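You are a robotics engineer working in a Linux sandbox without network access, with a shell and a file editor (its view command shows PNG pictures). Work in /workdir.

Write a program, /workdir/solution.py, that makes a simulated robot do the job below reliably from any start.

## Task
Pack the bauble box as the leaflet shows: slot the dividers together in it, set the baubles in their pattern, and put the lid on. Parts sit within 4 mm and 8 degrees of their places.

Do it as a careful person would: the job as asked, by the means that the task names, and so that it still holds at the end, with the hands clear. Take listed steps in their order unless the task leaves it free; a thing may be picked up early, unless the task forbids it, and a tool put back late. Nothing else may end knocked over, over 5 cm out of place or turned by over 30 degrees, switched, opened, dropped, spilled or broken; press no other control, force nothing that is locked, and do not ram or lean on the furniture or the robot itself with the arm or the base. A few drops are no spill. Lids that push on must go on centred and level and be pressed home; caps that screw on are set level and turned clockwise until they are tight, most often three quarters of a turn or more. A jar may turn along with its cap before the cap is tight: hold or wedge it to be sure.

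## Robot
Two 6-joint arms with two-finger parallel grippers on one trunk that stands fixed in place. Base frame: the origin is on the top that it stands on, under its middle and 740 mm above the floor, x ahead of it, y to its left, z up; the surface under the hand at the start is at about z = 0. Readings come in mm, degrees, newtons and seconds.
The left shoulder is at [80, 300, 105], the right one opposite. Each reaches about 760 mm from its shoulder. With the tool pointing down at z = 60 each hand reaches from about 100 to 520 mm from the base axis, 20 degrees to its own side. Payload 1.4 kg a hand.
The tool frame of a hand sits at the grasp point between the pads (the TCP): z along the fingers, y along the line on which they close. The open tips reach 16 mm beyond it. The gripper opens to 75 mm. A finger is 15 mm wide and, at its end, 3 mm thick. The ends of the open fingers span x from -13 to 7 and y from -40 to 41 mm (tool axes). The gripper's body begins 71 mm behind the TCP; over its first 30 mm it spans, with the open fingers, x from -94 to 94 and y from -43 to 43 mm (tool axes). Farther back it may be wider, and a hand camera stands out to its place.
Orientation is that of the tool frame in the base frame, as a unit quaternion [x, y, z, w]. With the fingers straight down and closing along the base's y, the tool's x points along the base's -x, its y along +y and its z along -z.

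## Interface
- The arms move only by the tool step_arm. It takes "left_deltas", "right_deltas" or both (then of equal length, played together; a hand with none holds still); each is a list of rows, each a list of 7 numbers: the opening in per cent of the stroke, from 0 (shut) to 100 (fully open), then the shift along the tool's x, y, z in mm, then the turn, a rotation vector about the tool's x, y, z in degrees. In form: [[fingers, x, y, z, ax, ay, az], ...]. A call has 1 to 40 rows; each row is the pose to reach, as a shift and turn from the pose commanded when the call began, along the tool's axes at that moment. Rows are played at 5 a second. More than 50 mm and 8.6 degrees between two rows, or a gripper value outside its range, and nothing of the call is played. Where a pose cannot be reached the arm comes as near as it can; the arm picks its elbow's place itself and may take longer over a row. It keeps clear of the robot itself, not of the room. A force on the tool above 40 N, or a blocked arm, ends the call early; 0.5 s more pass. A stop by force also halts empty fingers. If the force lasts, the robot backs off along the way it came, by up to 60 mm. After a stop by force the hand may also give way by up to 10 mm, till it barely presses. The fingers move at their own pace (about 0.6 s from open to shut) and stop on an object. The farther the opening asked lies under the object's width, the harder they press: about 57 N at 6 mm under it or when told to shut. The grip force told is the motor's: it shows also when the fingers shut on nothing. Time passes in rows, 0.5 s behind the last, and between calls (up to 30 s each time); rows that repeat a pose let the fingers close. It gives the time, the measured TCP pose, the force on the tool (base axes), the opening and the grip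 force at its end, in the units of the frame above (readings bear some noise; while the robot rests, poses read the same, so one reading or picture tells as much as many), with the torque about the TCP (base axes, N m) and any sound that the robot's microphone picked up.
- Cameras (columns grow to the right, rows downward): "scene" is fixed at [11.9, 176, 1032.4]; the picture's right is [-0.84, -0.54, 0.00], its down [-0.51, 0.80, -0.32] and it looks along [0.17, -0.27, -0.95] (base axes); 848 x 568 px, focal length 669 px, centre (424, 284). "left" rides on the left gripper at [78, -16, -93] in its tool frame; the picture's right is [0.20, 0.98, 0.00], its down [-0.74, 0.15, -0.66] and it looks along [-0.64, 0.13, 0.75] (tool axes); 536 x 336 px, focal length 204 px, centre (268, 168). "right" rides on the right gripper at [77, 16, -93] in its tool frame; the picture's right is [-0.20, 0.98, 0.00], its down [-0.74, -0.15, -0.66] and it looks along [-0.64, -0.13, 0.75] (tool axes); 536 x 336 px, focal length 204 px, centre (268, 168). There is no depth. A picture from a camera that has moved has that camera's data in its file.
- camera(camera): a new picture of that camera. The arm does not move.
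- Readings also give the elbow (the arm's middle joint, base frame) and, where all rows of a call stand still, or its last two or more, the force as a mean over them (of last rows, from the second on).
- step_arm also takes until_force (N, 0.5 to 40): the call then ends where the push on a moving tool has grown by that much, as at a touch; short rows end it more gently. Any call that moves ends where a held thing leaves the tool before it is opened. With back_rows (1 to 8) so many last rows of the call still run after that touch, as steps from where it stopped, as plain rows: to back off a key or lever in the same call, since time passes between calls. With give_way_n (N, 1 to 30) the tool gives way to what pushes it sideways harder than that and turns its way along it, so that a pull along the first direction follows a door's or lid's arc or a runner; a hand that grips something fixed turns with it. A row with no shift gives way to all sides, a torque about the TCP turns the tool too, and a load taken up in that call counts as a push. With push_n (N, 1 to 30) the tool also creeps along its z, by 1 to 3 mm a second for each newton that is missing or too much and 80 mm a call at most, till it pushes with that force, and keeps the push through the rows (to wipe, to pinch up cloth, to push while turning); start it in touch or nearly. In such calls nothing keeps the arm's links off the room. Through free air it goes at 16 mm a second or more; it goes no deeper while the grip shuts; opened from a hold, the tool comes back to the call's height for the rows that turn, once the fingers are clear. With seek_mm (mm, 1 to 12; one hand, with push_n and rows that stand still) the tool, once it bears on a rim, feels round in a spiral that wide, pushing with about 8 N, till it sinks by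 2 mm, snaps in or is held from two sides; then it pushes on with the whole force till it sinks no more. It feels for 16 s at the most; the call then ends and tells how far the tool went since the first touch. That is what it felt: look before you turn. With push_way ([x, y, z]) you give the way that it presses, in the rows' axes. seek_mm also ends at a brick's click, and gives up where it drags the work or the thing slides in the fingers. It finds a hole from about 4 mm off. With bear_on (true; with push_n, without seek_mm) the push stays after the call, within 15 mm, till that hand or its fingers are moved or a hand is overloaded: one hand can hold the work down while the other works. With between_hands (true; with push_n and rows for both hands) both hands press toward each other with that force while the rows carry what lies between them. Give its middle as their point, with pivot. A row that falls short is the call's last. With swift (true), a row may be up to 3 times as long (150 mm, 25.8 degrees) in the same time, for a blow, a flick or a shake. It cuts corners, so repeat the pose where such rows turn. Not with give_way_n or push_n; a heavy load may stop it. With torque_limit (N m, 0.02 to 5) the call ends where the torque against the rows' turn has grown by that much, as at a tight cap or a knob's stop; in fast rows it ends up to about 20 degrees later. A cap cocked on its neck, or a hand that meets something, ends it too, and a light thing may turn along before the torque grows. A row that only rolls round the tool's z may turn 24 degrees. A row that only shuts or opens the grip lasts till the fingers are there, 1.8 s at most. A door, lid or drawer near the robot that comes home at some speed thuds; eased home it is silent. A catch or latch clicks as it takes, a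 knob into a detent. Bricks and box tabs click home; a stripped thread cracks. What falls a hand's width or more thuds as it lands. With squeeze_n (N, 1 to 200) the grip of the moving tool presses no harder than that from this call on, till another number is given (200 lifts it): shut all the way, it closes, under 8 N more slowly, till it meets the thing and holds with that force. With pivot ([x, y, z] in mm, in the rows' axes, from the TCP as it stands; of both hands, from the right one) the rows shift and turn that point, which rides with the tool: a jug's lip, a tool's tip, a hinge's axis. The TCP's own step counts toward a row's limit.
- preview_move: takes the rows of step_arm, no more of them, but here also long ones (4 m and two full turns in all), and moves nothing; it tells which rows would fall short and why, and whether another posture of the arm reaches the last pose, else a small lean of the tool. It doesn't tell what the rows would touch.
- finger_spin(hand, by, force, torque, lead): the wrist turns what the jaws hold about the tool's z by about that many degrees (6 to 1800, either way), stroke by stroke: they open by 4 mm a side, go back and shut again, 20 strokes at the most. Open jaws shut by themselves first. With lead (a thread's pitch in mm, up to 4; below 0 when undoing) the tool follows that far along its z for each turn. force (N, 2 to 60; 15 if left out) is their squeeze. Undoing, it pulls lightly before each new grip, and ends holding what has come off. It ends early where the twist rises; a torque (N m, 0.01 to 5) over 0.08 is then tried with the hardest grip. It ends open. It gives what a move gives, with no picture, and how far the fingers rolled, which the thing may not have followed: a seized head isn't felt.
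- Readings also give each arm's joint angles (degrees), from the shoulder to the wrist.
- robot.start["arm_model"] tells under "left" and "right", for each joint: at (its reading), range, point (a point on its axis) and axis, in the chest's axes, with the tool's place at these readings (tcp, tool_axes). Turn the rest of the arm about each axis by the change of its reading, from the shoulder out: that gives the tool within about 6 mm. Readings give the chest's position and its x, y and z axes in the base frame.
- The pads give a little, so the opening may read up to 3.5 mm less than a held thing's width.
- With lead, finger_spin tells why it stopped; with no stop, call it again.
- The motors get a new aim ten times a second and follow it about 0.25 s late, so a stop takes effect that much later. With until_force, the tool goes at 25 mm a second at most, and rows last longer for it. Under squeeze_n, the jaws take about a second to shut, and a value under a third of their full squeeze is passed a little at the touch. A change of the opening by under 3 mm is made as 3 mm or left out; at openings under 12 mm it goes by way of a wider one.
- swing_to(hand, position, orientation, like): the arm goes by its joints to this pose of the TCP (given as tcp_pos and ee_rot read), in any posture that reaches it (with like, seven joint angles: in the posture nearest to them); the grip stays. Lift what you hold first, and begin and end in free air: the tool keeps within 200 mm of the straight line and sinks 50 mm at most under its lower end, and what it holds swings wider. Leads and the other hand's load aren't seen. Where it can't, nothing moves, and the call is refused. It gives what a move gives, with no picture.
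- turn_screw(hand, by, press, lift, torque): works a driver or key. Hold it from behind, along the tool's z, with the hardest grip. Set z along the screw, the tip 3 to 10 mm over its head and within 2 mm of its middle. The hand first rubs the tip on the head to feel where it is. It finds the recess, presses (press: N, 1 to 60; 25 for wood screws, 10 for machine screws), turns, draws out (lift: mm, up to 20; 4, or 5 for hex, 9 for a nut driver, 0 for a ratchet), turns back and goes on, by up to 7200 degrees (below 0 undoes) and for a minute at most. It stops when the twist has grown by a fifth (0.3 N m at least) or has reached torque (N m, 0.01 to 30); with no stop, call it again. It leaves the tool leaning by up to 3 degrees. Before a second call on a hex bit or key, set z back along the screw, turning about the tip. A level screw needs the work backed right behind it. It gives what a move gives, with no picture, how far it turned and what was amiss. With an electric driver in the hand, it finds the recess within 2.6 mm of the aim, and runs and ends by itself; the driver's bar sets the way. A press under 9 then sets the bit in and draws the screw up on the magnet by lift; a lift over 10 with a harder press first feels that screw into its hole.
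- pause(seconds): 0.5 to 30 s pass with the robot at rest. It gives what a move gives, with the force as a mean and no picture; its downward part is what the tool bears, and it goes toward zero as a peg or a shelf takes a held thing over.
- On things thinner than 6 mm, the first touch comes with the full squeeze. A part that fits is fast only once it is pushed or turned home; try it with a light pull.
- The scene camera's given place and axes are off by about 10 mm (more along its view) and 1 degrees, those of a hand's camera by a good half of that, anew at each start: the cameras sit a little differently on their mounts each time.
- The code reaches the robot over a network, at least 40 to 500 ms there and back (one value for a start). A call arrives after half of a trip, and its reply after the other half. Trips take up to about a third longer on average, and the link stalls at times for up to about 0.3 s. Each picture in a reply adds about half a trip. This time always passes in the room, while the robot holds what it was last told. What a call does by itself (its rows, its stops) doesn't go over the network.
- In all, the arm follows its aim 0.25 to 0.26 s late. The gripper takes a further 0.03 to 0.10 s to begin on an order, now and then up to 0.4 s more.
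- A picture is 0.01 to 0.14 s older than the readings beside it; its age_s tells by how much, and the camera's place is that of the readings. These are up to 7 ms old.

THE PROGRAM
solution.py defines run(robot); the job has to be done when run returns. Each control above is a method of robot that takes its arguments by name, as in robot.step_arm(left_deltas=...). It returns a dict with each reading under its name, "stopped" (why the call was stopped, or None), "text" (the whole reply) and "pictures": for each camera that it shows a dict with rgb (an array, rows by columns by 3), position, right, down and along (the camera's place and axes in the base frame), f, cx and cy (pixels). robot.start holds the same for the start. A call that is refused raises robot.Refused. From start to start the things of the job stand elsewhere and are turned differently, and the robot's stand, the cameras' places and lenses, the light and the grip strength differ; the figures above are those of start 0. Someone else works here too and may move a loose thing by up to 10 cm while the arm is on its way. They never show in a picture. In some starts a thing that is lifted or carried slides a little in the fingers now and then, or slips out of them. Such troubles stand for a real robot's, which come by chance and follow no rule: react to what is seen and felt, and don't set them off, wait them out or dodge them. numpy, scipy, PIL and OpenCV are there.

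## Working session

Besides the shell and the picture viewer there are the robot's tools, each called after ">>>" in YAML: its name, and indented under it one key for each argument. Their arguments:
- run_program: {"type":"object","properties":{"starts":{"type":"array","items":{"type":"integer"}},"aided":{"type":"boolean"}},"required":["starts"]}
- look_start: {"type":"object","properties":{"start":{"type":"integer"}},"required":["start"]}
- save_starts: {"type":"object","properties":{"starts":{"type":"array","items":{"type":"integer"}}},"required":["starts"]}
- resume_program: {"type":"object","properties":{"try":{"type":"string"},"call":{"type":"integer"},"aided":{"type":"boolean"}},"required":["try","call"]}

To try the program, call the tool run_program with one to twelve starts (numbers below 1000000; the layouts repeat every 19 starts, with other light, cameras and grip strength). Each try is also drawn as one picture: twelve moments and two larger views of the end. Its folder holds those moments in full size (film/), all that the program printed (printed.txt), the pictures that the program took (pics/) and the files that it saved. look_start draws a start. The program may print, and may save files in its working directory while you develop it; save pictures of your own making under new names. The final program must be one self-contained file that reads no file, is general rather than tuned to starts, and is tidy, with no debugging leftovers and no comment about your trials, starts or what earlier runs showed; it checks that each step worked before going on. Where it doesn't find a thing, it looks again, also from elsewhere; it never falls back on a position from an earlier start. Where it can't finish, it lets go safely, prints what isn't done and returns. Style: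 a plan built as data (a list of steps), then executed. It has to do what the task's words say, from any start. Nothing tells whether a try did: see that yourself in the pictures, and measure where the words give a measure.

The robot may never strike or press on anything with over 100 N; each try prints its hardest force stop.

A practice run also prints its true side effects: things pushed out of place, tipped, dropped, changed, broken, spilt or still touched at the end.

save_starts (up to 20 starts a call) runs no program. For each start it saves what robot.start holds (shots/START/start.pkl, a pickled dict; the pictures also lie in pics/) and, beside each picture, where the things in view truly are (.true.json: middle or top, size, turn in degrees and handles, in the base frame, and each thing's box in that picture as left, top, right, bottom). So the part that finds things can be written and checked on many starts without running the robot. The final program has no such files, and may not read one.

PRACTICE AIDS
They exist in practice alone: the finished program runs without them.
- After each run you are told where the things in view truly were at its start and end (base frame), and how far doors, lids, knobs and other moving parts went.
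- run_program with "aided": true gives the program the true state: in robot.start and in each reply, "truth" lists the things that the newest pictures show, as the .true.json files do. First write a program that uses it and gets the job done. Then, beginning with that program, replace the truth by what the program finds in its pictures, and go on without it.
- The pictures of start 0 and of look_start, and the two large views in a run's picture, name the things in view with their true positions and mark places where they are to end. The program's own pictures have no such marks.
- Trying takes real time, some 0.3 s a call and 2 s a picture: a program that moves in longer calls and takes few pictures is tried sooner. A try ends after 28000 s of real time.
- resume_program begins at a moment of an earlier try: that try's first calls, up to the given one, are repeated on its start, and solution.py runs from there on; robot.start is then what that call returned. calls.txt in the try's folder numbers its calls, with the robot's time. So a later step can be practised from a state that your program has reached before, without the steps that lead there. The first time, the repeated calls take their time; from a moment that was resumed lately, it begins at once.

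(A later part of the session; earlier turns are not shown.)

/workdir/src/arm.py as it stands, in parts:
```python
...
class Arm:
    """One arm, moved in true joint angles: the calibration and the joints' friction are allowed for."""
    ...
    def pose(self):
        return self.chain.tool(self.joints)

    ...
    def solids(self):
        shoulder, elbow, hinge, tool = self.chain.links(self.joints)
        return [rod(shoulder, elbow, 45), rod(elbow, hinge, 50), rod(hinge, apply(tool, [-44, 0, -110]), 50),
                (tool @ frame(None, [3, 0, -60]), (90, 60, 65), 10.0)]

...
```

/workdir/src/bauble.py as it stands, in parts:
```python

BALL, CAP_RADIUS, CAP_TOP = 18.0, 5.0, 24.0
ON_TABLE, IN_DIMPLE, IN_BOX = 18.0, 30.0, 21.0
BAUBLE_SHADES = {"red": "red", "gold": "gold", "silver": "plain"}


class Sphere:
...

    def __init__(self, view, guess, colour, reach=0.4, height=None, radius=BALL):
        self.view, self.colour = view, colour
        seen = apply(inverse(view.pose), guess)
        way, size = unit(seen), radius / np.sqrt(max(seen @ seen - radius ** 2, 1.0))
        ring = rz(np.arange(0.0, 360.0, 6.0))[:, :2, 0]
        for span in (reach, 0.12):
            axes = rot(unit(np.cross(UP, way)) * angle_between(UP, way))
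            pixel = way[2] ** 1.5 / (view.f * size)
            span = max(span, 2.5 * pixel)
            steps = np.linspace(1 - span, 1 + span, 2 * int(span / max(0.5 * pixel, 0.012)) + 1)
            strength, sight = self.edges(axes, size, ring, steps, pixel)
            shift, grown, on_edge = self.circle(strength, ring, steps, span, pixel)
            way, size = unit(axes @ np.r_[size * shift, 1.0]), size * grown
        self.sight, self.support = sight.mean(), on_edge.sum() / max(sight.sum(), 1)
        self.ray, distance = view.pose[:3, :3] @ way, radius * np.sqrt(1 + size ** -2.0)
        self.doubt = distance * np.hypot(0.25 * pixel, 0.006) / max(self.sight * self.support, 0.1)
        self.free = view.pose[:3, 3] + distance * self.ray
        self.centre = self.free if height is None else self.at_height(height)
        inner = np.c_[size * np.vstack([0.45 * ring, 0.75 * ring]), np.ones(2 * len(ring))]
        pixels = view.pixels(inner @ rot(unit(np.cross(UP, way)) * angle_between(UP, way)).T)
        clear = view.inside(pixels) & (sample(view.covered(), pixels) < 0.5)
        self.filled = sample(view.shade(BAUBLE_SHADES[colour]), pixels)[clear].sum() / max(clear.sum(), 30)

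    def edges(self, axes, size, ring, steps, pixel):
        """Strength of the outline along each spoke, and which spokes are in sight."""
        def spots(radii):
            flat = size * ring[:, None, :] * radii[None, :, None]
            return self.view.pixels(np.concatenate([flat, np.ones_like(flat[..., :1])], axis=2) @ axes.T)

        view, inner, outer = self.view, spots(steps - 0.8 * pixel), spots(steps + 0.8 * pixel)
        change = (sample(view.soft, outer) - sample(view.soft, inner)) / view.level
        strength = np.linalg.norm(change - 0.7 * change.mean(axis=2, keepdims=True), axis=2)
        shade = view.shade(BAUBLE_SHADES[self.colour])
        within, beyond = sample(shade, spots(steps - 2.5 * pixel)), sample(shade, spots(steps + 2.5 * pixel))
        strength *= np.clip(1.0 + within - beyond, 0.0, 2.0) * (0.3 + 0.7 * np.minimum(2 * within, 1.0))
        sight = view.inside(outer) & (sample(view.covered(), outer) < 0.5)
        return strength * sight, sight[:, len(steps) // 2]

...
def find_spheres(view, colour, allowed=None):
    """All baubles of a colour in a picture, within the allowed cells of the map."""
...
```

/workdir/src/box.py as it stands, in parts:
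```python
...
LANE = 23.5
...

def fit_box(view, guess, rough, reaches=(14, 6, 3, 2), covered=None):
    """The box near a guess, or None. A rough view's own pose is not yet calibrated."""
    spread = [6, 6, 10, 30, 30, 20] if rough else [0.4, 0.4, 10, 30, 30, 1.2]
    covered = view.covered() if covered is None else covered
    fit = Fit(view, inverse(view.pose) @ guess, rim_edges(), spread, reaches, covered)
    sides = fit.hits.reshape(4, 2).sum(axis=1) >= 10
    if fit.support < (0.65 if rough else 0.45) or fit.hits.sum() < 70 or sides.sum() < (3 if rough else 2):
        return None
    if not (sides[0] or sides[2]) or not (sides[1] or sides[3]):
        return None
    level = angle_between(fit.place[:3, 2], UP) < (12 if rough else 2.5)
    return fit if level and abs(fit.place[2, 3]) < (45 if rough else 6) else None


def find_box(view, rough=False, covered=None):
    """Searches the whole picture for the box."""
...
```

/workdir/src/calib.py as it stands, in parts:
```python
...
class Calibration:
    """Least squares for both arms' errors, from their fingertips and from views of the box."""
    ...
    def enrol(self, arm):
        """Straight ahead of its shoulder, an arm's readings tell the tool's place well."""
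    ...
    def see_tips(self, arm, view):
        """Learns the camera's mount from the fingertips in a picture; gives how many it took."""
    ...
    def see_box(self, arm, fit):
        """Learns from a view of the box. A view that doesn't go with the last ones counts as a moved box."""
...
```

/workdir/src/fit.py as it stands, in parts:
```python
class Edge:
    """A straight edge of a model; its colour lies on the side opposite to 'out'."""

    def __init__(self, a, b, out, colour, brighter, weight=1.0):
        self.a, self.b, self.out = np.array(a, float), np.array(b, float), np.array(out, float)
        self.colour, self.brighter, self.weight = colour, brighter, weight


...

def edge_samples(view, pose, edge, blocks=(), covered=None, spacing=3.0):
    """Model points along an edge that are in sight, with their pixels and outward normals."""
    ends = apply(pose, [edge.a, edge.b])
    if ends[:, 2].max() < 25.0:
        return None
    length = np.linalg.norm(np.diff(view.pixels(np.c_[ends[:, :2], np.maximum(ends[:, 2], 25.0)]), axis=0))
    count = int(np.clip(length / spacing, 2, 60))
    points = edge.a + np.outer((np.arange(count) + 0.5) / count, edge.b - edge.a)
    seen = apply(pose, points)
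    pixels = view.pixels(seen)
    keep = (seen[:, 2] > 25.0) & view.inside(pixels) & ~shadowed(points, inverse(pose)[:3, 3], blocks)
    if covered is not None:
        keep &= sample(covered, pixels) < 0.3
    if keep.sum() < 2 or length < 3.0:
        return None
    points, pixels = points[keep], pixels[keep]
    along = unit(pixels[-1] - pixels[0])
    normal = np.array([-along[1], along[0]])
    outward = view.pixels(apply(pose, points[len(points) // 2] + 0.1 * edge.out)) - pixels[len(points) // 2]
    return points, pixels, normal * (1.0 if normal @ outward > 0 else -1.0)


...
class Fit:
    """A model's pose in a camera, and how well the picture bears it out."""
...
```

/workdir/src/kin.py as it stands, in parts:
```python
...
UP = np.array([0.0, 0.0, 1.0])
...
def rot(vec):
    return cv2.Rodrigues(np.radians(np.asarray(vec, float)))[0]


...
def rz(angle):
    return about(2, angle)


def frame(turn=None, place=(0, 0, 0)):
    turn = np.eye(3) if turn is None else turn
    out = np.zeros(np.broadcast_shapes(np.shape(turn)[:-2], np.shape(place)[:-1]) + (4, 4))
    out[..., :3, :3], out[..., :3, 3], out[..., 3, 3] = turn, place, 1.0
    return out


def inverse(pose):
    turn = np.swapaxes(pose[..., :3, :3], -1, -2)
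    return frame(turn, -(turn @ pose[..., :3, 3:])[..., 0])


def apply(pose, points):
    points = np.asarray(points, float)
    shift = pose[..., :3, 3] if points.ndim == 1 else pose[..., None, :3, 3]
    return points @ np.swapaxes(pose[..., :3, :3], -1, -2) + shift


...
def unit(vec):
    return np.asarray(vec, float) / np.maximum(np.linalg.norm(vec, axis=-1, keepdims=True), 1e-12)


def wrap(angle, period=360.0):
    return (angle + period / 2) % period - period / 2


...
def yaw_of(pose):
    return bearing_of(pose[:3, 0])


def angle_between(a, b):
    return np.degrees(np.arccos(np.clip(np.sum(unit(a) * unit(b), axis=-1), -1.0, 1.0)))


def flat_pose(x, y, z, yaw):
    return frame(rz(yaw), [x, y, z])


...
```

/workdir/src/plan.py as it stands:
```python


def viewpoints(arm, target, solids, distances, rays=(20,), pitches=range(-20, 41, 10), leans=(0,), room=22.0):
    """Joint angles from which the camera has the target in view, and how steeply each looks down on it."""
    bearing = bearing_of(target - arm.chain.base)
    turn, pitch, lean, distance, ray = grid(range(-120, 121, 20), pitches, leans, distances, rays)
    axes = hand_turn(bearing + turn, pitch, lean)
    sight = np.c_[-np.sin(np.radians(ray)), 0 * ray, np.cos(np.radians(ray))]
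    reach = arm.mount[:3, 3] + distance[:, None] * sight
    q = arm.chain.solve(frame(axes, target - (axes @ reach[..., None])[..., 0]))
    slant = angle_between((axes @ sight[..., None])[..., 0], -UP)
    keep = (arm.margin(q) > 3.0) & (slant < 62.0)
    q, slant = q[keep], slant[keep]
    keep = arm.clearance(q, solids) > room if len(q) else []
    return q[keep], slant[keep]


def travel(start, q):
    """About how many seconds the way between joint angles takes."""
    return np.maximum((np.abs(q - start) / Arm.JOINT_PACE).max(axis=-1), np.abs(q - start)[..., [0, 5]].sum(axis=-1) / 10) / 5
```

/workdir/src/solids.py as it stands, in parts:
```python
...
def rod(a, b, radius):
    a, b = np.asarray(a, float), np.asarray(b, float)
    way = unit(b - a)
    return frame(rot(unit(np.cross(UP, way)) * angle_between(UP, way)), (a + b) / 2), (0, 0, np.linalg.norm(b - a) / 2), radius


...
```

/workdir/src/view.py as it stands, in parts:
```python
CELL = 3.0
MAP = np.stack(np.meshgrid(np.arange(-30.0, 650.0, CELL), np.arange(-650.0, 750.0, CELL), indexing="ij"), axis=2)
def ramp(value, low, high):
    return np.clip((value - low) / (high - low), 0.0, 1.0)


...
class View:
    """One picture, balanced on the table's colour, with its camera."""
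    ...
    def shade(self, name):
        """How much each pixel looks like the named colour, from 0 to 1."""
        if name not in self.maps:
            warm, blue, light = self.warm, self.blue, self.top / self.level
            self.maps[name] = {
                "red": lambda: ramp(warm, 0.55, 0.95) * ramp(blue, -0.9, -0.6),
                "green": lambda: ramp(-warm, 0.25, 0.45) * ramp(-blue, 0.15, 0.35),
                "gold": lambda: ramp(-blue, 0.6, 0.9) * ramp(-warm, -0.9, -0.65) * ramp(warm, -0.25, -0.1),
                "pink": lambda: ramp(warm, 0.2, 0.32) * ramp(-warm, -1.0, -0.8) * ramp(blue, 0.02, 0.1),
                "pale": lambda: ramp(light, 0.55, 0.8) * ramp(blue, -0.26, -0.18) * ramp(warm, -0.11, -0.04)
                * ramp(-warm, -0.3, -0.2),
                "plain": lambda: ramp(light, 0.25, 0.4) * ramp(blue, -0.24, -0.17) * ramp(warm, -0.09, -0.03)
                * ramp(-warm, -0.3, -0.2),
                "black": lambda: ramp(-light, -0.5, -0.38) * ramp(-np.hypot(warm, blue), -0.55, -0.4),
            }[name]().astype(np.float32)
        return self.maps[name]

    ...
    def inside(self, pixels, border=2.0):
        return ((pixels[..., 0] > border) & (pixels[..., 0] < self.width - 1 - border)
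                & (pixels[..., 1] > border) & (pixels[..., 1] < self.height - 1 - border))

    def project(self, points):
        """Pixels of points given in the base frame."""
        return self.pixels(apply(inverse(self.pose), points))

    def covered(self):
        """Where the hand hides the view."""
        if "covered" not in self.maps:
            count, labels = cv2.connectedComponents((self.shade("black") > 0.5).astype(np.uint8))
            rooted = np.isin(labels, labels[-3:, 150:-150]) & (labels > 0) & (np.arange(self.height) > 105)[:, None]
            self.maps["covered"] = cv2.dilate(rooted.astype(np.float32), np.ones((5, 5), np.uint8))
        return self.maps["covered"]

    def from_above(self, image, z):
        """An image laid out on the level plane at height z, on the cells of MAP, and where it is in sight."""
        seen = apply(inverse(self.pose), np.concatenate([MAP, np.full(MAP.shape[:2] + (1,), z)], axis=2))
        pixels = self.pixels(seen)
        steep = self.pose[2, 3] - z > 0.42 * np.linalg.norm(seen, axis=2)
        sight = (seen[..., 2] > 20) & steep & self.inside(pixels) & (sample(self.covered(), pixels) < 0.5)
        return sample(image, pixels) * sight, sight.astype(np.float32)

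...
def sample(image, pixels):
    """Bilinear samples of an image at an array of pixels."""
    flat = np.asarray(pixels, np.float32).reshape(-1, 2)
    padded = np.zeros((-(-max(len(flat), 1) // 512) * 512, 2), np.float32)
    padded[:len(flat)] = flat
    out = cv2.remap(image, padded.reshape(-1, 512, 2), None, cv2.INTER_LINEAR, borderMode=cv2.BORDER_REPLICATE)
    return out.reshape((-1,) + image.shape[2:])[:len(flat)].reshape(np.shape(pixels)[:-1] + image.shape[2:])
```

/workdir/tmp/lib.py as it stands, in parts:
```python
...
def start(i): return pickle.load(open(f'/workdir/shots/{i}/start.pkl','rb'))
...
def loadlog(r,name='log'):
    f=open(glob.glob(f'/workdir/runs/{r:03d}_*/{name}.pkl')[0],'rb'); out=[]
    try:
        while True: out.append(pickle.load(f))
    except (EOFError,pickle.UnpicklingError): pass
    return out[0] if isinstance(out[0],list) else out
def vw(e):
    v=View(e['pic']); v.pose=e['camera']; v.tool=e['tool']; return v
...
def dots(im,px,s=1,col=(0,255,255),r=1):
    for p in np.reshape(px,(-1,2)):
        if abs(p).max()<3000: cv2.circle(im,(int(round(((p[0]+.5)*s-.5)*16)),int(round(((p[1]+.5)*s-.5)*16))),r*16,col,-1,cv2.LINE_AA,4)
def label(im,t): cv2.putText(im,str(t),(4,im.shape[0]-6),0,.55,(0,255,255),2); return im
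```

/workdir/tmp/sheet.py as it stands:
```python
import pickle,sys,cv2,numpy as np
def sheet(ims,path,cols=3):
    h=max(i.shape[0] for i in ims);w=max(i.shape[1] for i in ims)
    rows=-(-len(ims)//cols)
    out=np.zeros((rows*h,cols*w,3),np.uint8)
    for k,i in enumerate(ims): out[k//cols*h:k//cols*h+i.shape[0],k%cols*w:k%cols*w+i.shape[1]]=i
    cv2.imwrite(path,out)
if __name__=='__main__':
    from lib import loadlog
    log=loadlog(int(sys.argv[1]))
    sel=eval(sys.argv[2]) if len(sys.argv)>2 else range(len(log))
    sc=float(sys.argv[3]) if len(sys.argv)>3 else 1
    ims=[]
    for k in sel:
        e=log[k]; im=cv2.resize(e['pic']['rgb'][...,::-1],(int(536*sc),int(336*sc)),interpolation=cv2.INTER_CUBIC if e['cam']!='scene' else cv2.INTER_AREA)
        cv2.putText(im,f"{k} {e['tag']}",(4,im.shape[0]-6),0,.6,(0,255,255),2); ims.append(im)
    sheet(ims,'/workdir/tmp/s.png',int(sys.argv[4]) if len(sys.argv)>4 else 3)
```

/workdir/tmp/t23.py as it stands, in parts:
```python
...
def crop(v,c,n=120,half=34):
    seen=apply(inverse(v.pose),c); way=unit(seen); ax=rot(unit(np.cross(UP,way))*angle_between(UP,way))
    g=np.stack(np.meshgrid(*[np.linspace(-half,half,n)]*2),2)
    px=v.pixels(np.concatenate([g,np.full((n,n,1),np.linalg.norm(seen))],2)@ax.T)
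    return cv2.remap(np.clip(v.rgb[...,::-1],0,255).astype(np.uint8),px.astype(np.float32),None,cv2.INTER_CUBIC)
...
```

View /workdir/tmp/s.png

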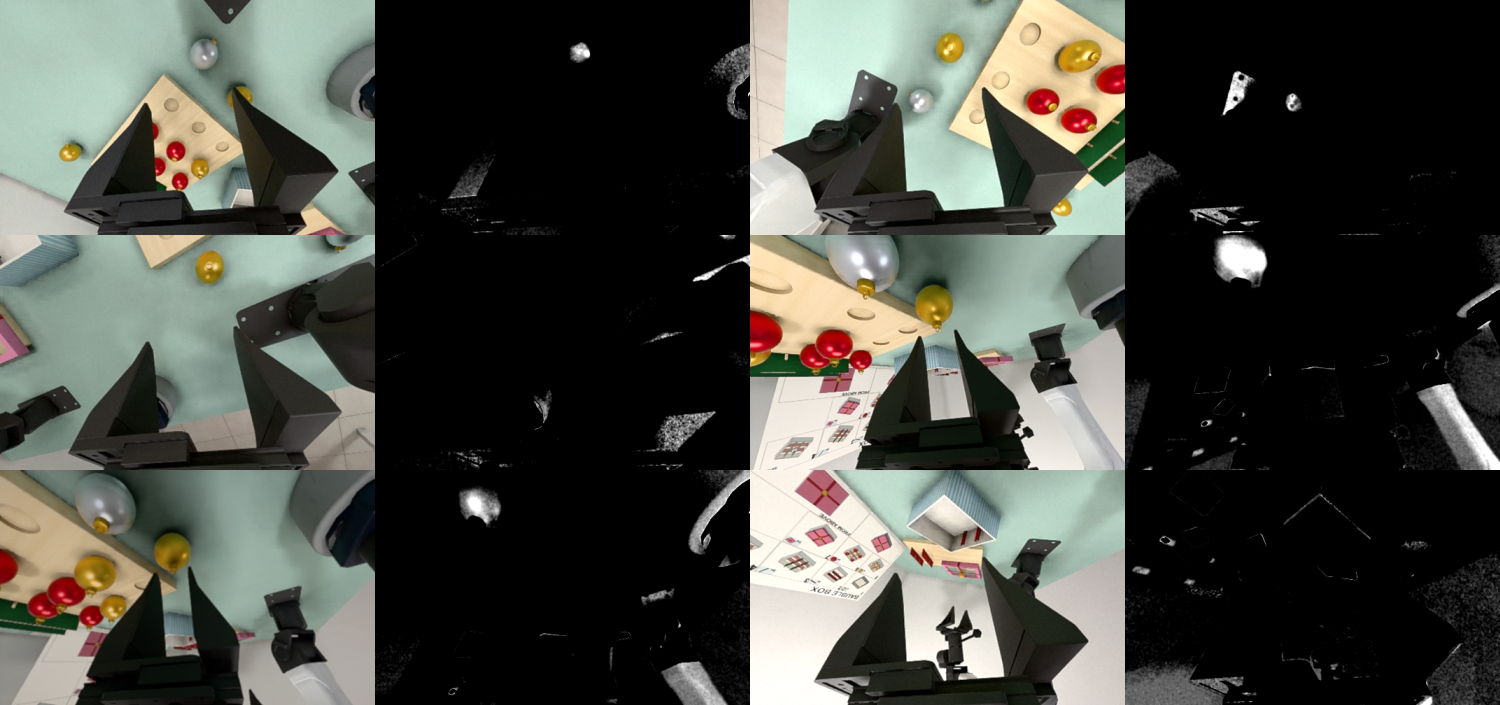

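```bash
cd /workdir; python3 - <<'EOF'
s=open('src/view.py').read()
s=s.replace('''                "pink": lambda:''','''                "silver": lambda: ramp(light, 0.36, 0.48) * ramp(blue, -0.085, -0.045) * ramp(warm, -0.115, -0.075)
                * ramp(-warm, -0.14, -0.08) * ramp(-blue, -0.16, -0.1),
                "pink": lambda:''')
open('src/view.py','w').write(s)
s=open('src/bauble.py').read()
s=s.replace('''BAUBLE_SHADES = {"red": "red", "gold": "gold", "silver": "plain"}
''','')
s=s.replace("view.shade(BAUBLE_SHADES[colour])","view.shade(colour)").replace("view.shade(BAUBLE_SHADES[self.colour])","view.shade(self.colour)")
s=s.replace('''        strength = np.linalg.norm(change - 0.7 * change.mean(axis=2, keepdims=True), axis=2)
''','''        mirror = self.colour == "silver"
        strength = np.linalg.norm(change - (0.2 if mirror else 0.7) * change.mean(axis=2, keepdims=True), axis=2)
''')
s=s.replace('''        strength *= np.clip(1.0 + within - beyond, 0.0, 2.0) * (0.3 + 0.7 * np.minimum(2 * within, 1.0))
''','''        strength *= 1.0 - 0.7 * beyond if mirror else (1.0 + within - beyond) * (0.3 + 0.7 * np.minimum(2 * within, 1.0))
''')
s+='''

def cap_axes(count=6000):
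    """Evenly spread ways that the cap of a resting bauble can point."""
    z = np.linspace(1.0, -0.58, count)
    return rz(137.508 * np.arange(count))[:, :, 0] * np.sqrt(1 - z ** 2)[:, None] + z[:, None] * UP


CAP_AXES = cap_axes()


def cap_evidence(sphere):
    """How much the picture speaks for a cap at each of CAP_AXES, from -1 to 1."""
    view, seen = sphere.view, apply(inverse(sphere.view.pose), sphere.centre)
    distance, axes = np.linalg.norm(seen), turn_onto(seen)
    spots = np.stack(np.meshgrid(*[np.arange(-34.0, 34.1, 0.5)] * 2), axis=2)
    pixels = view.pixels(np.dstack([spots, np.full(spots.shape[:2], distance)]) @ axes.T)
    sight = view.inside(pixels) & (sample(view.covered(), pixels) < 0.5)
    beyond = np.linalg.norm(spots, axis=2) - BALL
    golden = inner = 2.0 * sample(view.shade("gold"), pixels) - 1.0
    if sphere.colour == "gold":
        bright = cv2.GaussianBlur(sample(view.rgb[..., 0] + view.rgb[..., 1] - view.rgb[..., 2], pixels), (0, 0), 1.0)
        closed = cv2.morphologyEx(bright, cv2.MORPH_CLOSE, cv2.getStructuringElement(cv2.MORPH_ELLIPSE, (9, 9)))
        lines = ramp((closed - bright) / (closed + 40.0), 0.025, 0.11)
        inner = (4.0 * lines - 0.6) * (beyond < -1.0)
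    outer = golden * sight * (beyond > 1.0)
    disc = cv2.getStructuringElement(cv2.MORPH_ELLIPSE, (23, 23)).astype(np.float32)
    front, back = (cv2.filter2D(part.astype(np.float32), -1, disc / disc.sum())
                   for part in (outer + inner * sight * (beyond <= 1.0), outer))
    caps = CAP_MIDDLE * CAP_AXES @ view.pose[:3, :3] @ axes
    where = (caps[:, :2] * distance / (distance + caps[:, 2:]) + 34.0) * 2.0
    facing = ramp(-caps[:, 2], -5.0, 3.0)
    return facing * sample(front, where) + (1.0 - facing) * sample(back, where)


def best_axis(evidence):
    top = evidence.max()
    near = CAP_AXES @ CAP_AXES[np.argmax(evidence)] > 0.9
    return unit(np.maximum(evidence - top + 0.12 * max(top, 0.1), 0.0) * near @ CAP_AXES)
'''
s=s.replace("BALL, CAP_RADIUS, CAP_TOP = 18.0, 5.0, 24.0","BALL, CAP_MIDDLE = 18.0, 21.5")
s=s.replace("rot(unit(np.cross(UP, way)) * angle_between(UP, way))","turn_onto(way)")
open('src/bauble.py','w').write(s)
s=open('src/solids.py').read()
s=s.replace('''    way = unit(b - a)
    return frame(rot(unit(np.cross(UP, way)) * angle_between(UP, way)), (a + b) / 2)''','''    return frame(turn_onto(b - a), (a + b) / 2)''')
open('src/solids.py','w').write(s)
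s=open('src/kin.py').read()
s=s.replace('''def flat_pose(''','''def turn_onto(way):
    """The least turn that takes the z axis onto a direction."""
    return rot(unit(np.cross(UP, way)) * angle_between(UP, way))


def flat_pose(''')
open('src/kin.py','w').write(s)
EOF
cat > tmp/recal.py <<'EOF'
"""recalibrates the logged views of a run offline"""
from lib import *
class R: pass
def views(run,st):
    L=loadlog(run); r=R(); r.start=start(st); cal=Calibration(); arms={s:Arm(r,s) for s in ('left','right')}
    f=f'/workdir/tmp/poses{run}.pkl'
    if not os.path.exists(f):
        for a in arms.values():
            a.given_mount=[e for e in L if e['cam']==a.side][0]['given']; cal.enrol(a); cal.see_tips(a,View(r.start['pictures'][a.side]))
        for e in L:
            a=arms[e['cam']]; a.read,a.slack,a.opening=e['read'],e['slack'],e['opening']; v=View(e['pic']); v.pose=a.pose@a.mount
            F=find_box(v,True) if e['tag'][:1] in ('v','') else None
            if F is not None and F.support>.8 and len(cal.values)<45: cal.see_box(a,F)
        P=[]
        for e in L:
            a=arms[e['cam']]; a.read,a.slack=e['read'],e['slack']; P.append((a.pose,a.pose@a.mount))
        pickle.dump(P,open(f,'wb'))
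    for e,(t,c) in zip(L,pickle.load(open(f,'rb'))): e['tool'],e['camera']=t,c
    return L
EOF
cat > tmp/t26.py <<'EOF'
from recal import *
from t23 import crop
rows={c:[] for c in ('red','gold','silver')}; ims=[]; miss={c:0 for c in rows}; fp=0
for run,st in ((9,12),(909,5),(10,8),(910,13)):
    for k,e in enumerate(views(run,st)):
        if e['tag'][:1]=='o' and run in (9,909): continue
        v=vw(e)
        for col in rows:
            F=find_spheres(v,col); T=[t for t in e['truth'] if t['name']==col+' bauble']
            for s in F:
                d=[np.linalg.norm(np.cross(s.ray,np.array(t['centre'])-v.pose[:3,3])) for t in T]
                if not T or min(d)>9: print('false',run,k,col,s.free,s.support,s.filled); continue
                t=T[np.argmin(d)]; c=np.array(t['centre'],float)-[0,0,3*np.cos(np.radians(t['tilt']))]; dist=np.linalg.norm(c-v.pose[:3,3])
                t['hit']=1
                if dist<250 and t['centre'][2]<40:
                    s.centre=s.free; ev=cap_evidence(s); a=best_axis(ev); slant=angle_between(-s.ray,UP)
                    tilt=angle_between(a,UP); rows[col].append((dist,(s.free-c)@s.ray,np.linalg.norm(np.cross(s.ray,s.free-c)),s.support,slant,abs(tilt-t['tilt']),ev.max()))
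                    if (abs(tilt-t['tilt'])>8 and slant<45) or t['tilt']>20:
                        im=crop(v,s.free,140,34); cv2.putText(im,f"{run}/{k} {dist:.0f} t{t['tilt']} {tilt:.0f}",(2,134),0,.38,(255,255,255),1); cv2.putText(im,f"{ev.max():.2f}",(2,12),0,.38,(255,255,255),1)
                        seen=apply(inverse(v.pose),s.free); p=apply(inverse(v.pose),s.free+21.5*a)@turn_onto(seen); dots(im,(p[:2]/p[2]*np.linalg.norm(seen)+34)*139/68,1,(255,0,0),2); ims.append(im)
            for t in T:
                c=np.array(t['centre'],float); p=v.project(c)
                if 'hit' not in t and np.linalg.norm(c-v.pose[:3,3])<420 and c[2]<40 and apply(inverse(v.pose),c)[2]>0 and v.inside(p,30) and sample(cv2.dilate(v.covered(),np.ones((31,31))),p[None])[0]<.1 and angle_between(v.pose[:3,3]-c,UP)<55:
                    miss[col]+=1; print('miss',run,k,col,c,round(np.linalg.norm(c-v.pose[:3,3])))
for c,r in rows.items():
    r=np.array(r); print(c,len(r),'missed',miss[c],'range err',np.percentile(r[:,1],[10,50,90]),'across',np.percentile(r[:,2],[50,90]),'support',np.percentile(r[:,3],[10,50]))
    g=r[r[:,4]<45]
    if len(g): print('    tilt err',len(g),np.percentile(g[:,5],[50,75,90,100]),'ev',np.percentile(g[:,6],[0,10,50]))
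sheet(ims[:66],'tmp/s.png',11)
EOF
python3 tmp/t26.py 2>&1 | tail -60
```

```text
miss 9 37 silver [ 136. -201.   17.] 310
false 909 9 gold [266.5  332.2  -42.82] 0.8620689655172413 0.8863146464029948
false 10 27 gold [483.93  24.73   4.57] 0.75 0.7066275985152634
false 910 4 silver [471.99 310.77  69.98] 0.5609756097560976 0.7526577843560113
red 107 missed 0 range err [-7.37 -2.24  0.16] across [0.91 1.88] support [0.71 0.85]
    tilt err 67 [  2.37 117.91 125.41 125.72] ev [-0.21 -0.06  0.12]
gold 89 missed 0 range err [-5.86 -4.56 -2.1 ] across [0.83 2.84] support [0.79 0.95]
    tilt err 52 [  8.32  21.08 125.45 125.79] ev [-0.22 -0.14  0.43]
silver 12 missed 1 range err [-10.77  -7.94  -5.55] across [1.58 3.01] support [0.78 0.92]
    tilt err 10 [3.31 5.81 6.78 7.14] ev [-0.1  -0.01  0.27]
```

View /workdir/tmp/s.png

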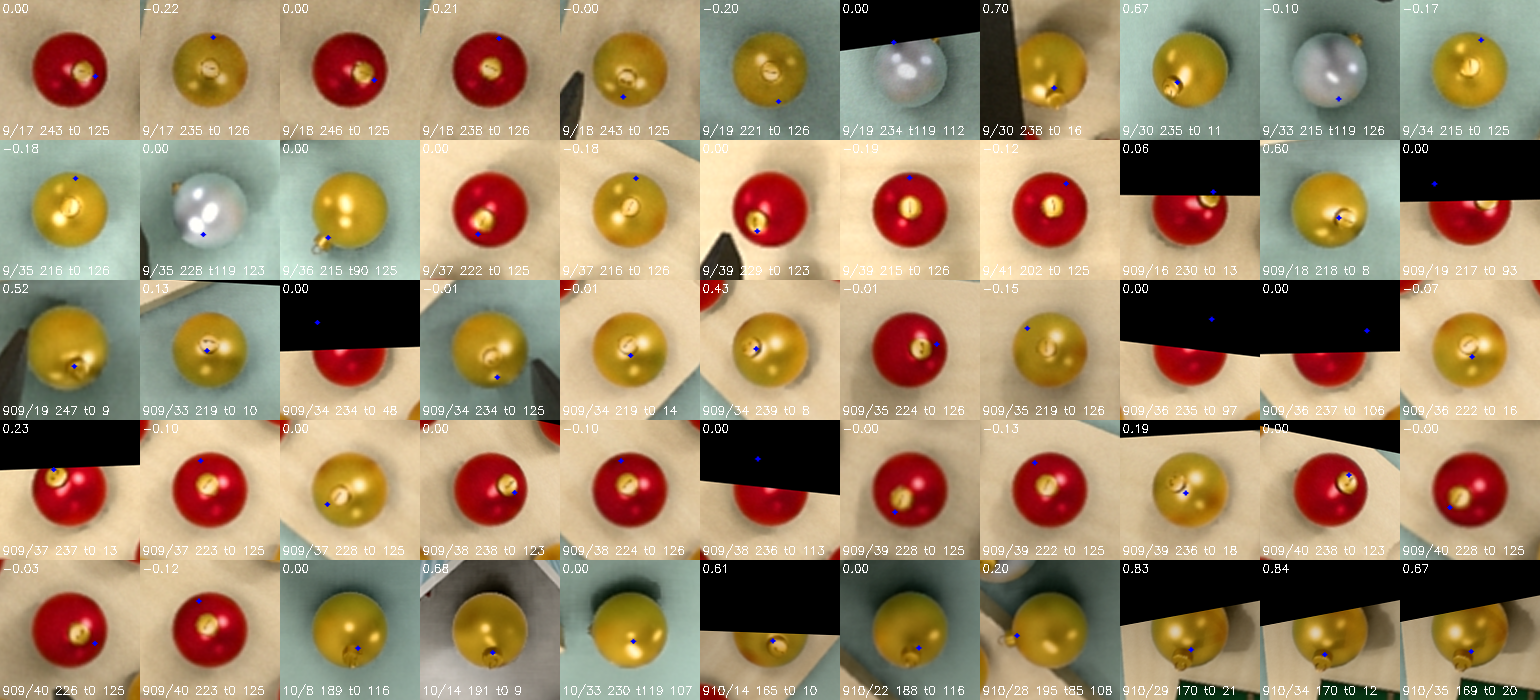

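```bash
cd /workdir; python3 - <<'EOF'
s=open('src/bauble.py').read()
a=s.index('def cap_evidence')
s=s[:a]+'''def cap_evidence(sphere):
    """How much the picture speaks for a cap at each of CAP_AXES: by its colour or grain, and by its round top."""
    view, seen = sphere.view, apply(inverse(sphere.view.pose), sphere.centre)
    distance, axes = np.linalg.norm(seen), turn_onto(seen)
    spots = np.stack(np.meshgrid(*[np.arange(-34.0, 34.1, 0.5)] * 2), axis=2)
    pixels = view.pixels(np.dstack([spots, np.full(spots.shape[:2], distance)]) @ axes.T)
    sight = view.inside(pixels) & (sample(view.covered(), pixels) < 0.5)
    beyond = np.linalg.norm(spots, axis=2) - BALL
    yellow, warm = -sample(view.blue, pixels), sample(view.warm, pixels)
    bright = cv2.GaussianBlur(sample(view.rgb[..., 0] + view.rgb[..., 1] - view.rgb[..., 2], pixels), (0, 0), 1.0)
    if sphere.colour == "gold":
        closed = cv2.morphologyEx(bright, cv2.MORPH_CLOSE, np.uint8(disc(4) > 0))
        inner = 1.4 * ramp((closed - bright) / (closed + 40.0), 0.015, 0.07) * (beyond < -1.5)
    else:
        inner = ramp(yellow, *((0.15, 0.35) if sphere.colour == "red" else (0.25, 0.5))) * ramp(-warm, -0.8, -0.5)
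    ground = np.percentile(yellow[np.abs(beyond - 10.0) < 3.0], 70)
    outer = ramp(yellow - max(ground, 0.1), 0.1, 0.35) * ramp(-warm, -0.8, -0.5) * (beyond > 1.0)
    lone = 1.0 - ramp(cv2.filter2D(np.float32(outer * (beyond > 9.5)), -1, disc(24)), 0.03, 0.12)
    outer = (1.6 * outer * lone - 0.15 * (beyond > 1.0)) * sight
    front, back = (cv2.filter2D(np.float32(part), -1, disc(12))
                   for part in (outer + (inner - 0.15) * sight * (beyond <= 1.0), outer))

    def spots_of(points):
        return (points[..., :2] * distance / (distance + points[..., 2:]) + 34.0) * 2.0

    ways = CAP_AXES @ view.pose[:3, :3] @ axes
    facing, middle = ramp(-ways[:, 2], -0.25, 0.15), spots_of(CAP_MIDDLE * ways)
    evidence = facing * sample(front, middle) + (1.0 - facing) * sample(back, middle)
    across = unit(np.cross(ways, [0.0, 1.0, 0.001]))
    ring = rz(np.arange(0.0, 360.0, 18.0))[:, :2, 0] @ np.stack([across, np.cross(ways, across)], axis=1)
    light = np.log(bright + 30.0) + 0.0 * yellow
    steps = np.diff([sample(light, spots_of(CAP_TOP * ways[:, None] + (CAP_RADIUS + k) * ring)) for k in (-0.6, 0.6)], axis=0)[0]
    round_top = np.sqrt(np.minimum(np.abs(steps) / 0.15, 1.0)).mean(axis=1) ** 2
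    return evidence + 0.8 * round_top * ramp(-ways[:, 2], 0.2, 0.6) * ramp(evidence, 0.0, 0.15)


def disc(radius):
    shape = cv2.getStructuringElement(cv2.MORPH_ELLIPSE, (2 * radius + 1,) * 2).astype(np.float32)
    return shape / shape.sum()


def best_axis(evidence):
    top = evidence.max()
    near = CAP_AXES @ CAP_AXES[np.argmax(evidence)] > 0.9
    return unit(np.maximum(evidence - top + 0.1 * max(top, 0.1), 0.0) * near @ CAP_AXES)
'''
s=s.replace("BALL, CAP_MIDDLE = 18.0, 21.5","BALL, CAP_RADIUS, CAP_MIDDLE, CAP_TOP = 18.0, 4.8, 21.5, 23.5")
open('src/bauble.py','w').write(s)
s=open('tmp/t26.py').read()
s=s.replace("if dist<250 and t['centre'][2]<40:","if dist<250 and t['centre'][2]<40 and s.sight>.85:").replace(">8 and slant<45",">6 and slant<45")
s=s.replace("    g=r[r[:,4]<45]","    print('    by distance',[(lo,np.median(r[(r[:,0]>lo)&(r[:,0]<lo+40),1]).round(1)) for lo in (90,130,170,210) if ((r[:,0]>lo)&(r[:,0]<lo+40)).any()])\n    g=r[r[:,4]<45]")
open('tmp/t26.py','w').write(s)
EOF
python3 tmp/t26.py 2>&1 | tail -9
```

```text
red 80 missed 0 range err [-6.84 -1.82  0.29] across [0.9 1.9] support [0.73 0.87]
    by distance [(90, np.float64(-5.8)), (130, np.float64(-3.7)), (170, np.float64(-2.0)), (210, np.float64(-0.9))]
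    tilt err 45 [ 0.7   1.64  7.33 10.18] ev [0.82 0.92 1.29]
gold 72 missed 0 range err [-5.78 -4.61 -2.18] across [0.82 2.81] support [0.8  0.96]
    by distance [(90, np.float64(-4.1)), (130, np.float64(-4.8)), (170, np.float64(-5.0)), (210, np.float64(-3.9))]
    tilt err 38 [ 5.1  11.86 19.35 88.5 ] ev [0.14 0.19 0.58]
silver 6 missed 1 range err [-8.3  -7.71 -4.92] across [1.35 2.64] support [0.75 0.92]
    by distance [(90, np.float64(-7.6)), (130, np.float64(-8.1)), (210, np.float64(-6.4))]
    tilt err 5 [ 5.19  5.28 41.26 65.26] ev [0.05 0.31 1.36]
```

View /workdir/tmp/s.png

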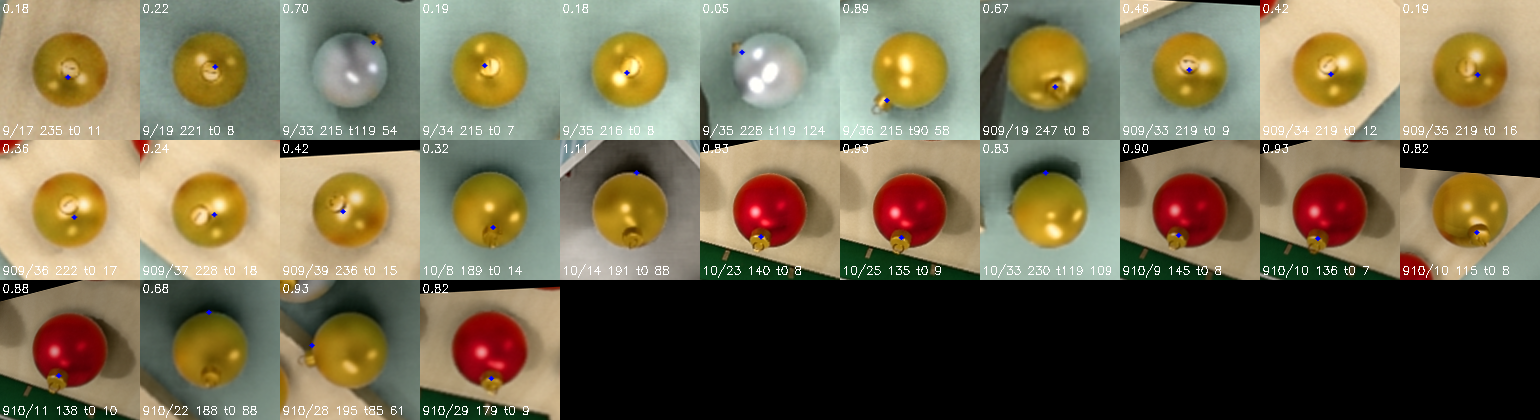

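```bash
cd /workdir; python3 - <<'EOF'
s=open('src/bauble.py').read()
s=s.replace("inner = 1.4 * ramp((closed - bright) / (closed + 40.0), 0.015, 0.07) * (beyond < -1.5)","inner = 1.2 * ramp((closed - bright) / (closed + 40.0), 0.015, 0.07) * ramp(-beyond, 1.5, 3.5) - 0.12")
s=s.replace('''        inner = ramp(yellow, *((0.15, 0.35) if sphere.colour == "red" else (0.25, 0.5))) * ramp(-warm, -0.8, -0.5)''','''        inner = ramp(yellow, *((0.15, 0.35) if sphere.colour == "red" else (0.25, 0.5))) * ramp(-warm, -0.8, -0.5)
        inner = 1.7 * inner - 0.6''')
s=s.replace("outer + (inner - 0.15) * sight","outer + inner * sight")
s=s.replace("light = np.log(bright + 30.0) + 0.0 * yellow","light = np.log(cv2.GaussianBlur(sample(view.grey, pixels), (0, 0), 0.7) + 20.0)")
s=s.replace("return evidence + 0.8 * round_top * ramp(-ways[:, 2], 0.2, 0.6) * ramp(evidence, 0.0, 0.15)","""plain = ramp(-ways[:, 2], 0.45, 0.7) * (sample(np.float32(sight), middle) > 0.5)
    return evidence + 1.3 * (round_top - 0.3) * plain""")
s=s.replace("height=None, radius=BALL):","height=None, radius=None):").replace('''        self.view, self.colour = view, colour
''','''        self.view, self.colour, radius = view, colour, radius or LOOKS[colour]
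''')
s=s.replace("ON_TABLE, IN_DIMPLE, IN_BOX = 18.0, 30.0, 21.0\n",'ON_TABLE, IN_DIMPLE, IN_BOX = 18.0, 30.0, 21.0\nLOOKS = {"silver": 18.8, "gold": 18.5, "red": 18.3}\n')
s=s.replace("beyond = np.linalg.norm(spots, axis=2) - BALL","beyond = np.linalg.norm(spots, axis=2) - LOOKS[sphere.colour]")
open('src/bauble.py','w').write(s)
EOF
python3 tmp/t26.py 2>&1 | tail -9
cat > src/divider.py <<'EOF'


DIVIDER_HALF, DIVIDER_HEIGHT, DIVIDER_THICK = 68.5, 40.0, 1.5
BOARD_TOP, GROOVE_FLOOR = 16.0, 6.0


def divider_edges(colour, low):
    """The outline of the face toward the camera, down to the given height, as a function of the pose."""
    def edges(pose):
        eye = inverse(pose)[:3, 3]
        y, found = DIVIDER_THICK * np.sign(eye[1]), []
        whole = [(-DIVIDER_HALF + 3, DIVIDER_HALF - 3)]
        parts = [(-DIVIDER_HALF + 3, -LANE - 5), (-LANE + 5, LANE - 5), (LANE + 5, DIVIDER_HALF - 3)]
        for side in (-1, 1):
            ends = [[side * DIVIDER_HALF, y, z] for z in (low + 3.5, DIVIDER_HEIGHT - 2)]
            found.append(Edge(*ends, [side, 0, 0], colour, -1, spacing=1.5))
        for z, out, spans in ((DIVIDER_HEIGHT, 1, parts if colour == "red" else whole),
                              (low, -1, whole if colour == "red" else parts)):
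            found += [Edge([a, y, z], [b, y, z], [0, 0, out], colour, -1) for a, b in spans]
        return found

    return edges


def fit_standing_divider(view, guess, colour, reaches=(8, 4, 2), spread=12.0):
    """A divider that stands in its groove near the guess, or None."""
    fit = Fit(view, inverse(view.pose) @ guess, divider_edges(colour, BOARD_TOP - GROOVE_FLOOR),
              [1.0, 0.4, spread / 2, spread, spread, 1.0], reaches, view.covered())
    upright = angle_between(fit.place[:3, 2], UP) < 6 and abs(fit.place[2, 3] - GROOVE_FLOOR) < 4
    return fit if upright and fit.support > 0.5 and fit.hits.sum() > 25 and fit.hits[:2].max() >= 2 else None


def find_dividers(view, colour, allowed):
    """All standing dividers of a colour whose face is in sight."""
    low, high = (cv2.dilate(view.from_above(view.shade(colour), z)[0], np.ones((2, 2), np.uint8)) for z in (21.0, 41.0))
    spots = CELL * np.stack(np.meshgrid(*[np.arange(-30, 31)] * 2, indexing="ij"), axis=2)
    yaws, scores = np.arange(0.0, 180.0, 3.0), []
    for yaw in yaws:
        along, across = np.moveaxis(np.abs(spots @ rz(yaw)[:2, :2]), 2, 0)
        line = np.maximum(1 - across / CELL, 0.0) * np.where(along < DIVIDER_HALF, 1.0, -1.0 * (along < DIVIDER_HALF + 15))
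        scores.append(cv2.filter2D(low * high, -1, np.float32(line / line[line > 0].sum())) * allowed)
    best, turns, found = np.max(scores, axis=0), np.argmax(scores, axis=0), []
    for _ in range(5):
        cell = np.unravel_index(np.argmax(best), best.shape)
        if best[cell] < 0.45:
            break
        guess = flat_pose(*MAP[cell], GROOVE_FLOOR, yaws[turns[cell]])
        best[(np.abs((MAP - MAP[cell]) @ guess[:2, :2]) < [90, 20]).all(axis=2)] = 0.0
        fit = fit_standing_divider(view, guess, colour)
        if fit is not None and fit.support > 0.65 and fit.hits[:2].min() >= 2:
            found.append(fit)
    return found


def fit_held_divider(view, in_hand, colour, spread, reaches=(6, 3, 2)):
    """The held divider in the tool frame, starting from where it was, or None if it isn't seen there."""
    to_camera = inverse(view.pose) @ view.tool
    fit = Fit(view, to_camera @ in_hand, divider_edges(colour, 0.0), spread, reaches, view.covered())
    return (inverse(to_camera) @ fit.pose, fit) if fit.support > 0.45 and fit.hits[:2].max() >= 2 else (None, fit)
EOF
python3 - <<'EOF'
s=open('/workdir/src/fit.py').read()
s=s.replace("colour, brighter, weight=1.0):","colour, brighter, weight=1.0, spacing=3.0):").replace("self.colour, self.brighter, self.weight = colour, brighter, weight","self.colour, self.brighter, self.weight, self.spacing = colour, brighter, weight, spacing")
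s=s.replace("covered=None, spacing=3.0):","covered=None):").replace("length / spacing","length / edge.spacing")
open('/workdir/src/fit.py','w').write(s)
EOF
echo "kin.py view.py fit.py box.py tips.py calib.py bauble.py divider.py solids.py arm.py plan.py world.py" > src/ORDER
cat > tmp/t27.py <<'EOF'
from recal import *
import time
ims=[];E=[];t0=time.time();n=0
for run,st in ((9,12),(909,5),(10,8),(910,13)):
    for k,e in enumerate(views(run,st)):
        if e['tag'][:1]=='o' and run in (9,909): continue
        v=vw(e)
        for col in ('red','green'):
            T=[t for t in e['truth'] if t['name']==col+' divider']; F=find_dividers(v,col,1.0); n+=1; im=bgr(v); bad=False
            for f in F:
                dots(im,v.pixels(apply(f.pose,f.rows[f.good,:3])))
                d=[np.linalg.norm(f.place[:2,3]-t['centre'][:2]) for t in T]
                if not T or min(d)>8: print('false',run,k,col,f.place[:3,3],f.support); bad=True; continue
                t=T[np.argmin(d)]; t['hit']=1; E.append(np.r_[f.place[:3,3]-t['centre']+[0,0,20],wrap(yaw_of(f.place)-t['yaw'],180),f.support])
            for t in T:
                P=flat_pose(*t['centre'],t['yaw']); c=apply(P,[[x,0,z] for x in np.linspace(-68,68,9) for z in (-10,20)]); p=v.project(c); eye=apply(inverse(P),v.pose[:3,3])
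                if 'hit' not in t and v.inside(p).all() and sample(v.covered(),p).max()<.1 and np.linalg.norm(eye)<450 and angle_between(eye,UP)<60:
                    print('miss',run,k,col,eye); bad=True
            if bad: ims.append(label(im,f'{run}/{k} {col}'))
E=np.array(E); print(len(E),E.mean(0),E.std(0),np.abs(E).max(0),(time.time()-t0)/n)
if ims: sheet(ims[:12],'tmp/s.png',3)
EOF
python3 tmp/t27.py
```

```text
red 81 missed 0 range err [-4.06  1.67  3.74] across [0.9  1.95] support [0.75 0.88]
    by distance [(90, np.float64(-3.9)), (130, np.float64(-0.8)), (170, np.float64(1.8)), (210, np.float64(2.8))]
    tilt err 46 [0.73 1.13 2.37 3.45] ev [0.97 1.14 1.44]
gold 72 missed 0 range err [-1.3   0.5   3.69] across [0.81 2.81] support [0.8  0.96]
    by distance [(90, np.float64(-0.9)), (130, np.float64(-1.0)), (170, np.float64(-0.1)), (210, np.float64(2.3))]
    tilt err 38 [ 7.66 14.79 22.23 90.39] ev [0.25 0.4  0.61]
silver 6 missed 1 range err [-2.52 -1.88  5.84] across [1.37 2.64] support [0.79 0.91]
    by distance [(90, np.float64(-2.5)), (130, np.float64(-2.5)), (210, np.float64(5.8))]
    tilt err 5 [1.94 1.99 2.92 3.55] ev [0.06 0.15 1.13]
miss 9 15 red [-37.99  21.31 256.09]
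miss 9 15 red [-37.99 -26.69 256.09]
miss 909 1 green [-328.59  -87.84  204.26]
miss 909 17 green [-140.11  -31.48  212.45]
miss 10 3 red [220.09 -42.63 249.55]
miss 10 6 red [325.23 -44.61 303.46]
miss 10 7 red [325.78 -32.71 224.11]
miss 910 13 green [ -11.64 -153.52  159.09]
miss 910 33 green [  46.92 -216.57  132.8 ]
miss 910 34 green [  50.11 -172.23  130.32]
64 [ 1.   -0.42 -0.71 -0.14  0.92] [1.22 1.31 0.53 0.54 0.08] [4.27 5.42 1.93 2.28 1.  ] 0.46331295572725456
```

```bash
cd /workdir; python3 - <<'EOF'
s=open('src/divider.py').read()
old=s[s.index("    spots = CELL * np.stack(np.meshgrid(*[np.arange(-30, 31)]"):s.index("        fit = fit_standing_divider(view, guess, colour)")]
new='''    ridge = low * high * allowed
    if (ridge > 0.3).sum() < 20:
        return []
    window = tuple(slice(max(cells.min() - 3, 0), cells.max() + 4) for cells in np.nonzero(ridge > 0.3))
    spots = CELL * np.stack(np.meshgrid(*[np.arange(-28, 29)] * 2, indexing="ij"), axis=2)
    yaws, scores, places = np.arange(0.0, 180.0, 3.0), [], MAP[window]
    for yaw in yaws:
        along, across = np.moveaxis(np.abs(spots @ rz(yaw)[:2, :2]), 2, 0)
        line = np.maximum(1 - across / CELL, 0.0) * np.where(along < DIVIDER_HALF, 1.0, -1.0 * (along < DIVIDER_HALF + 15))
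        scores.append(cv2.filter2D(np.float32(ridge[window]), -1, np.float32(line / line[line > 0].sum()),
                                   borderType=cv2.BORDER_CONSTANT))
    best, turns, found = np.max(scores, axis=0), np.argmax(scores, axis=0), []
    for _ in range(5):
        cell = np.unravel_index(np.argmax(best), best.shape)
        if best[cell] < 0.45:
            break
        guess = flat_pose(*places[cell], GROOVE_FLOOR, yaws[turns[cell]])
        best[(np.abs((places - places[cell]) @ guess[:2, :2]) < [90, 20]).all(axis=2)] = 0.0
'''
open('src/divider.py','w').write(s.replace(old,new))
EOF
python3 tmp/t27.py | tail -1; python3 tmp/sheet.py 6 "[12,13,15,16,17,18,19,20,21]" 1 3
```

```text
64 [ 1.   -0.42 -0.71 -0.14  0.92] [1.22 1.31 0.53 0.54 0.08] [4.27 5.42 1.93 2.28 1.  ] 0.08545362859740294
```

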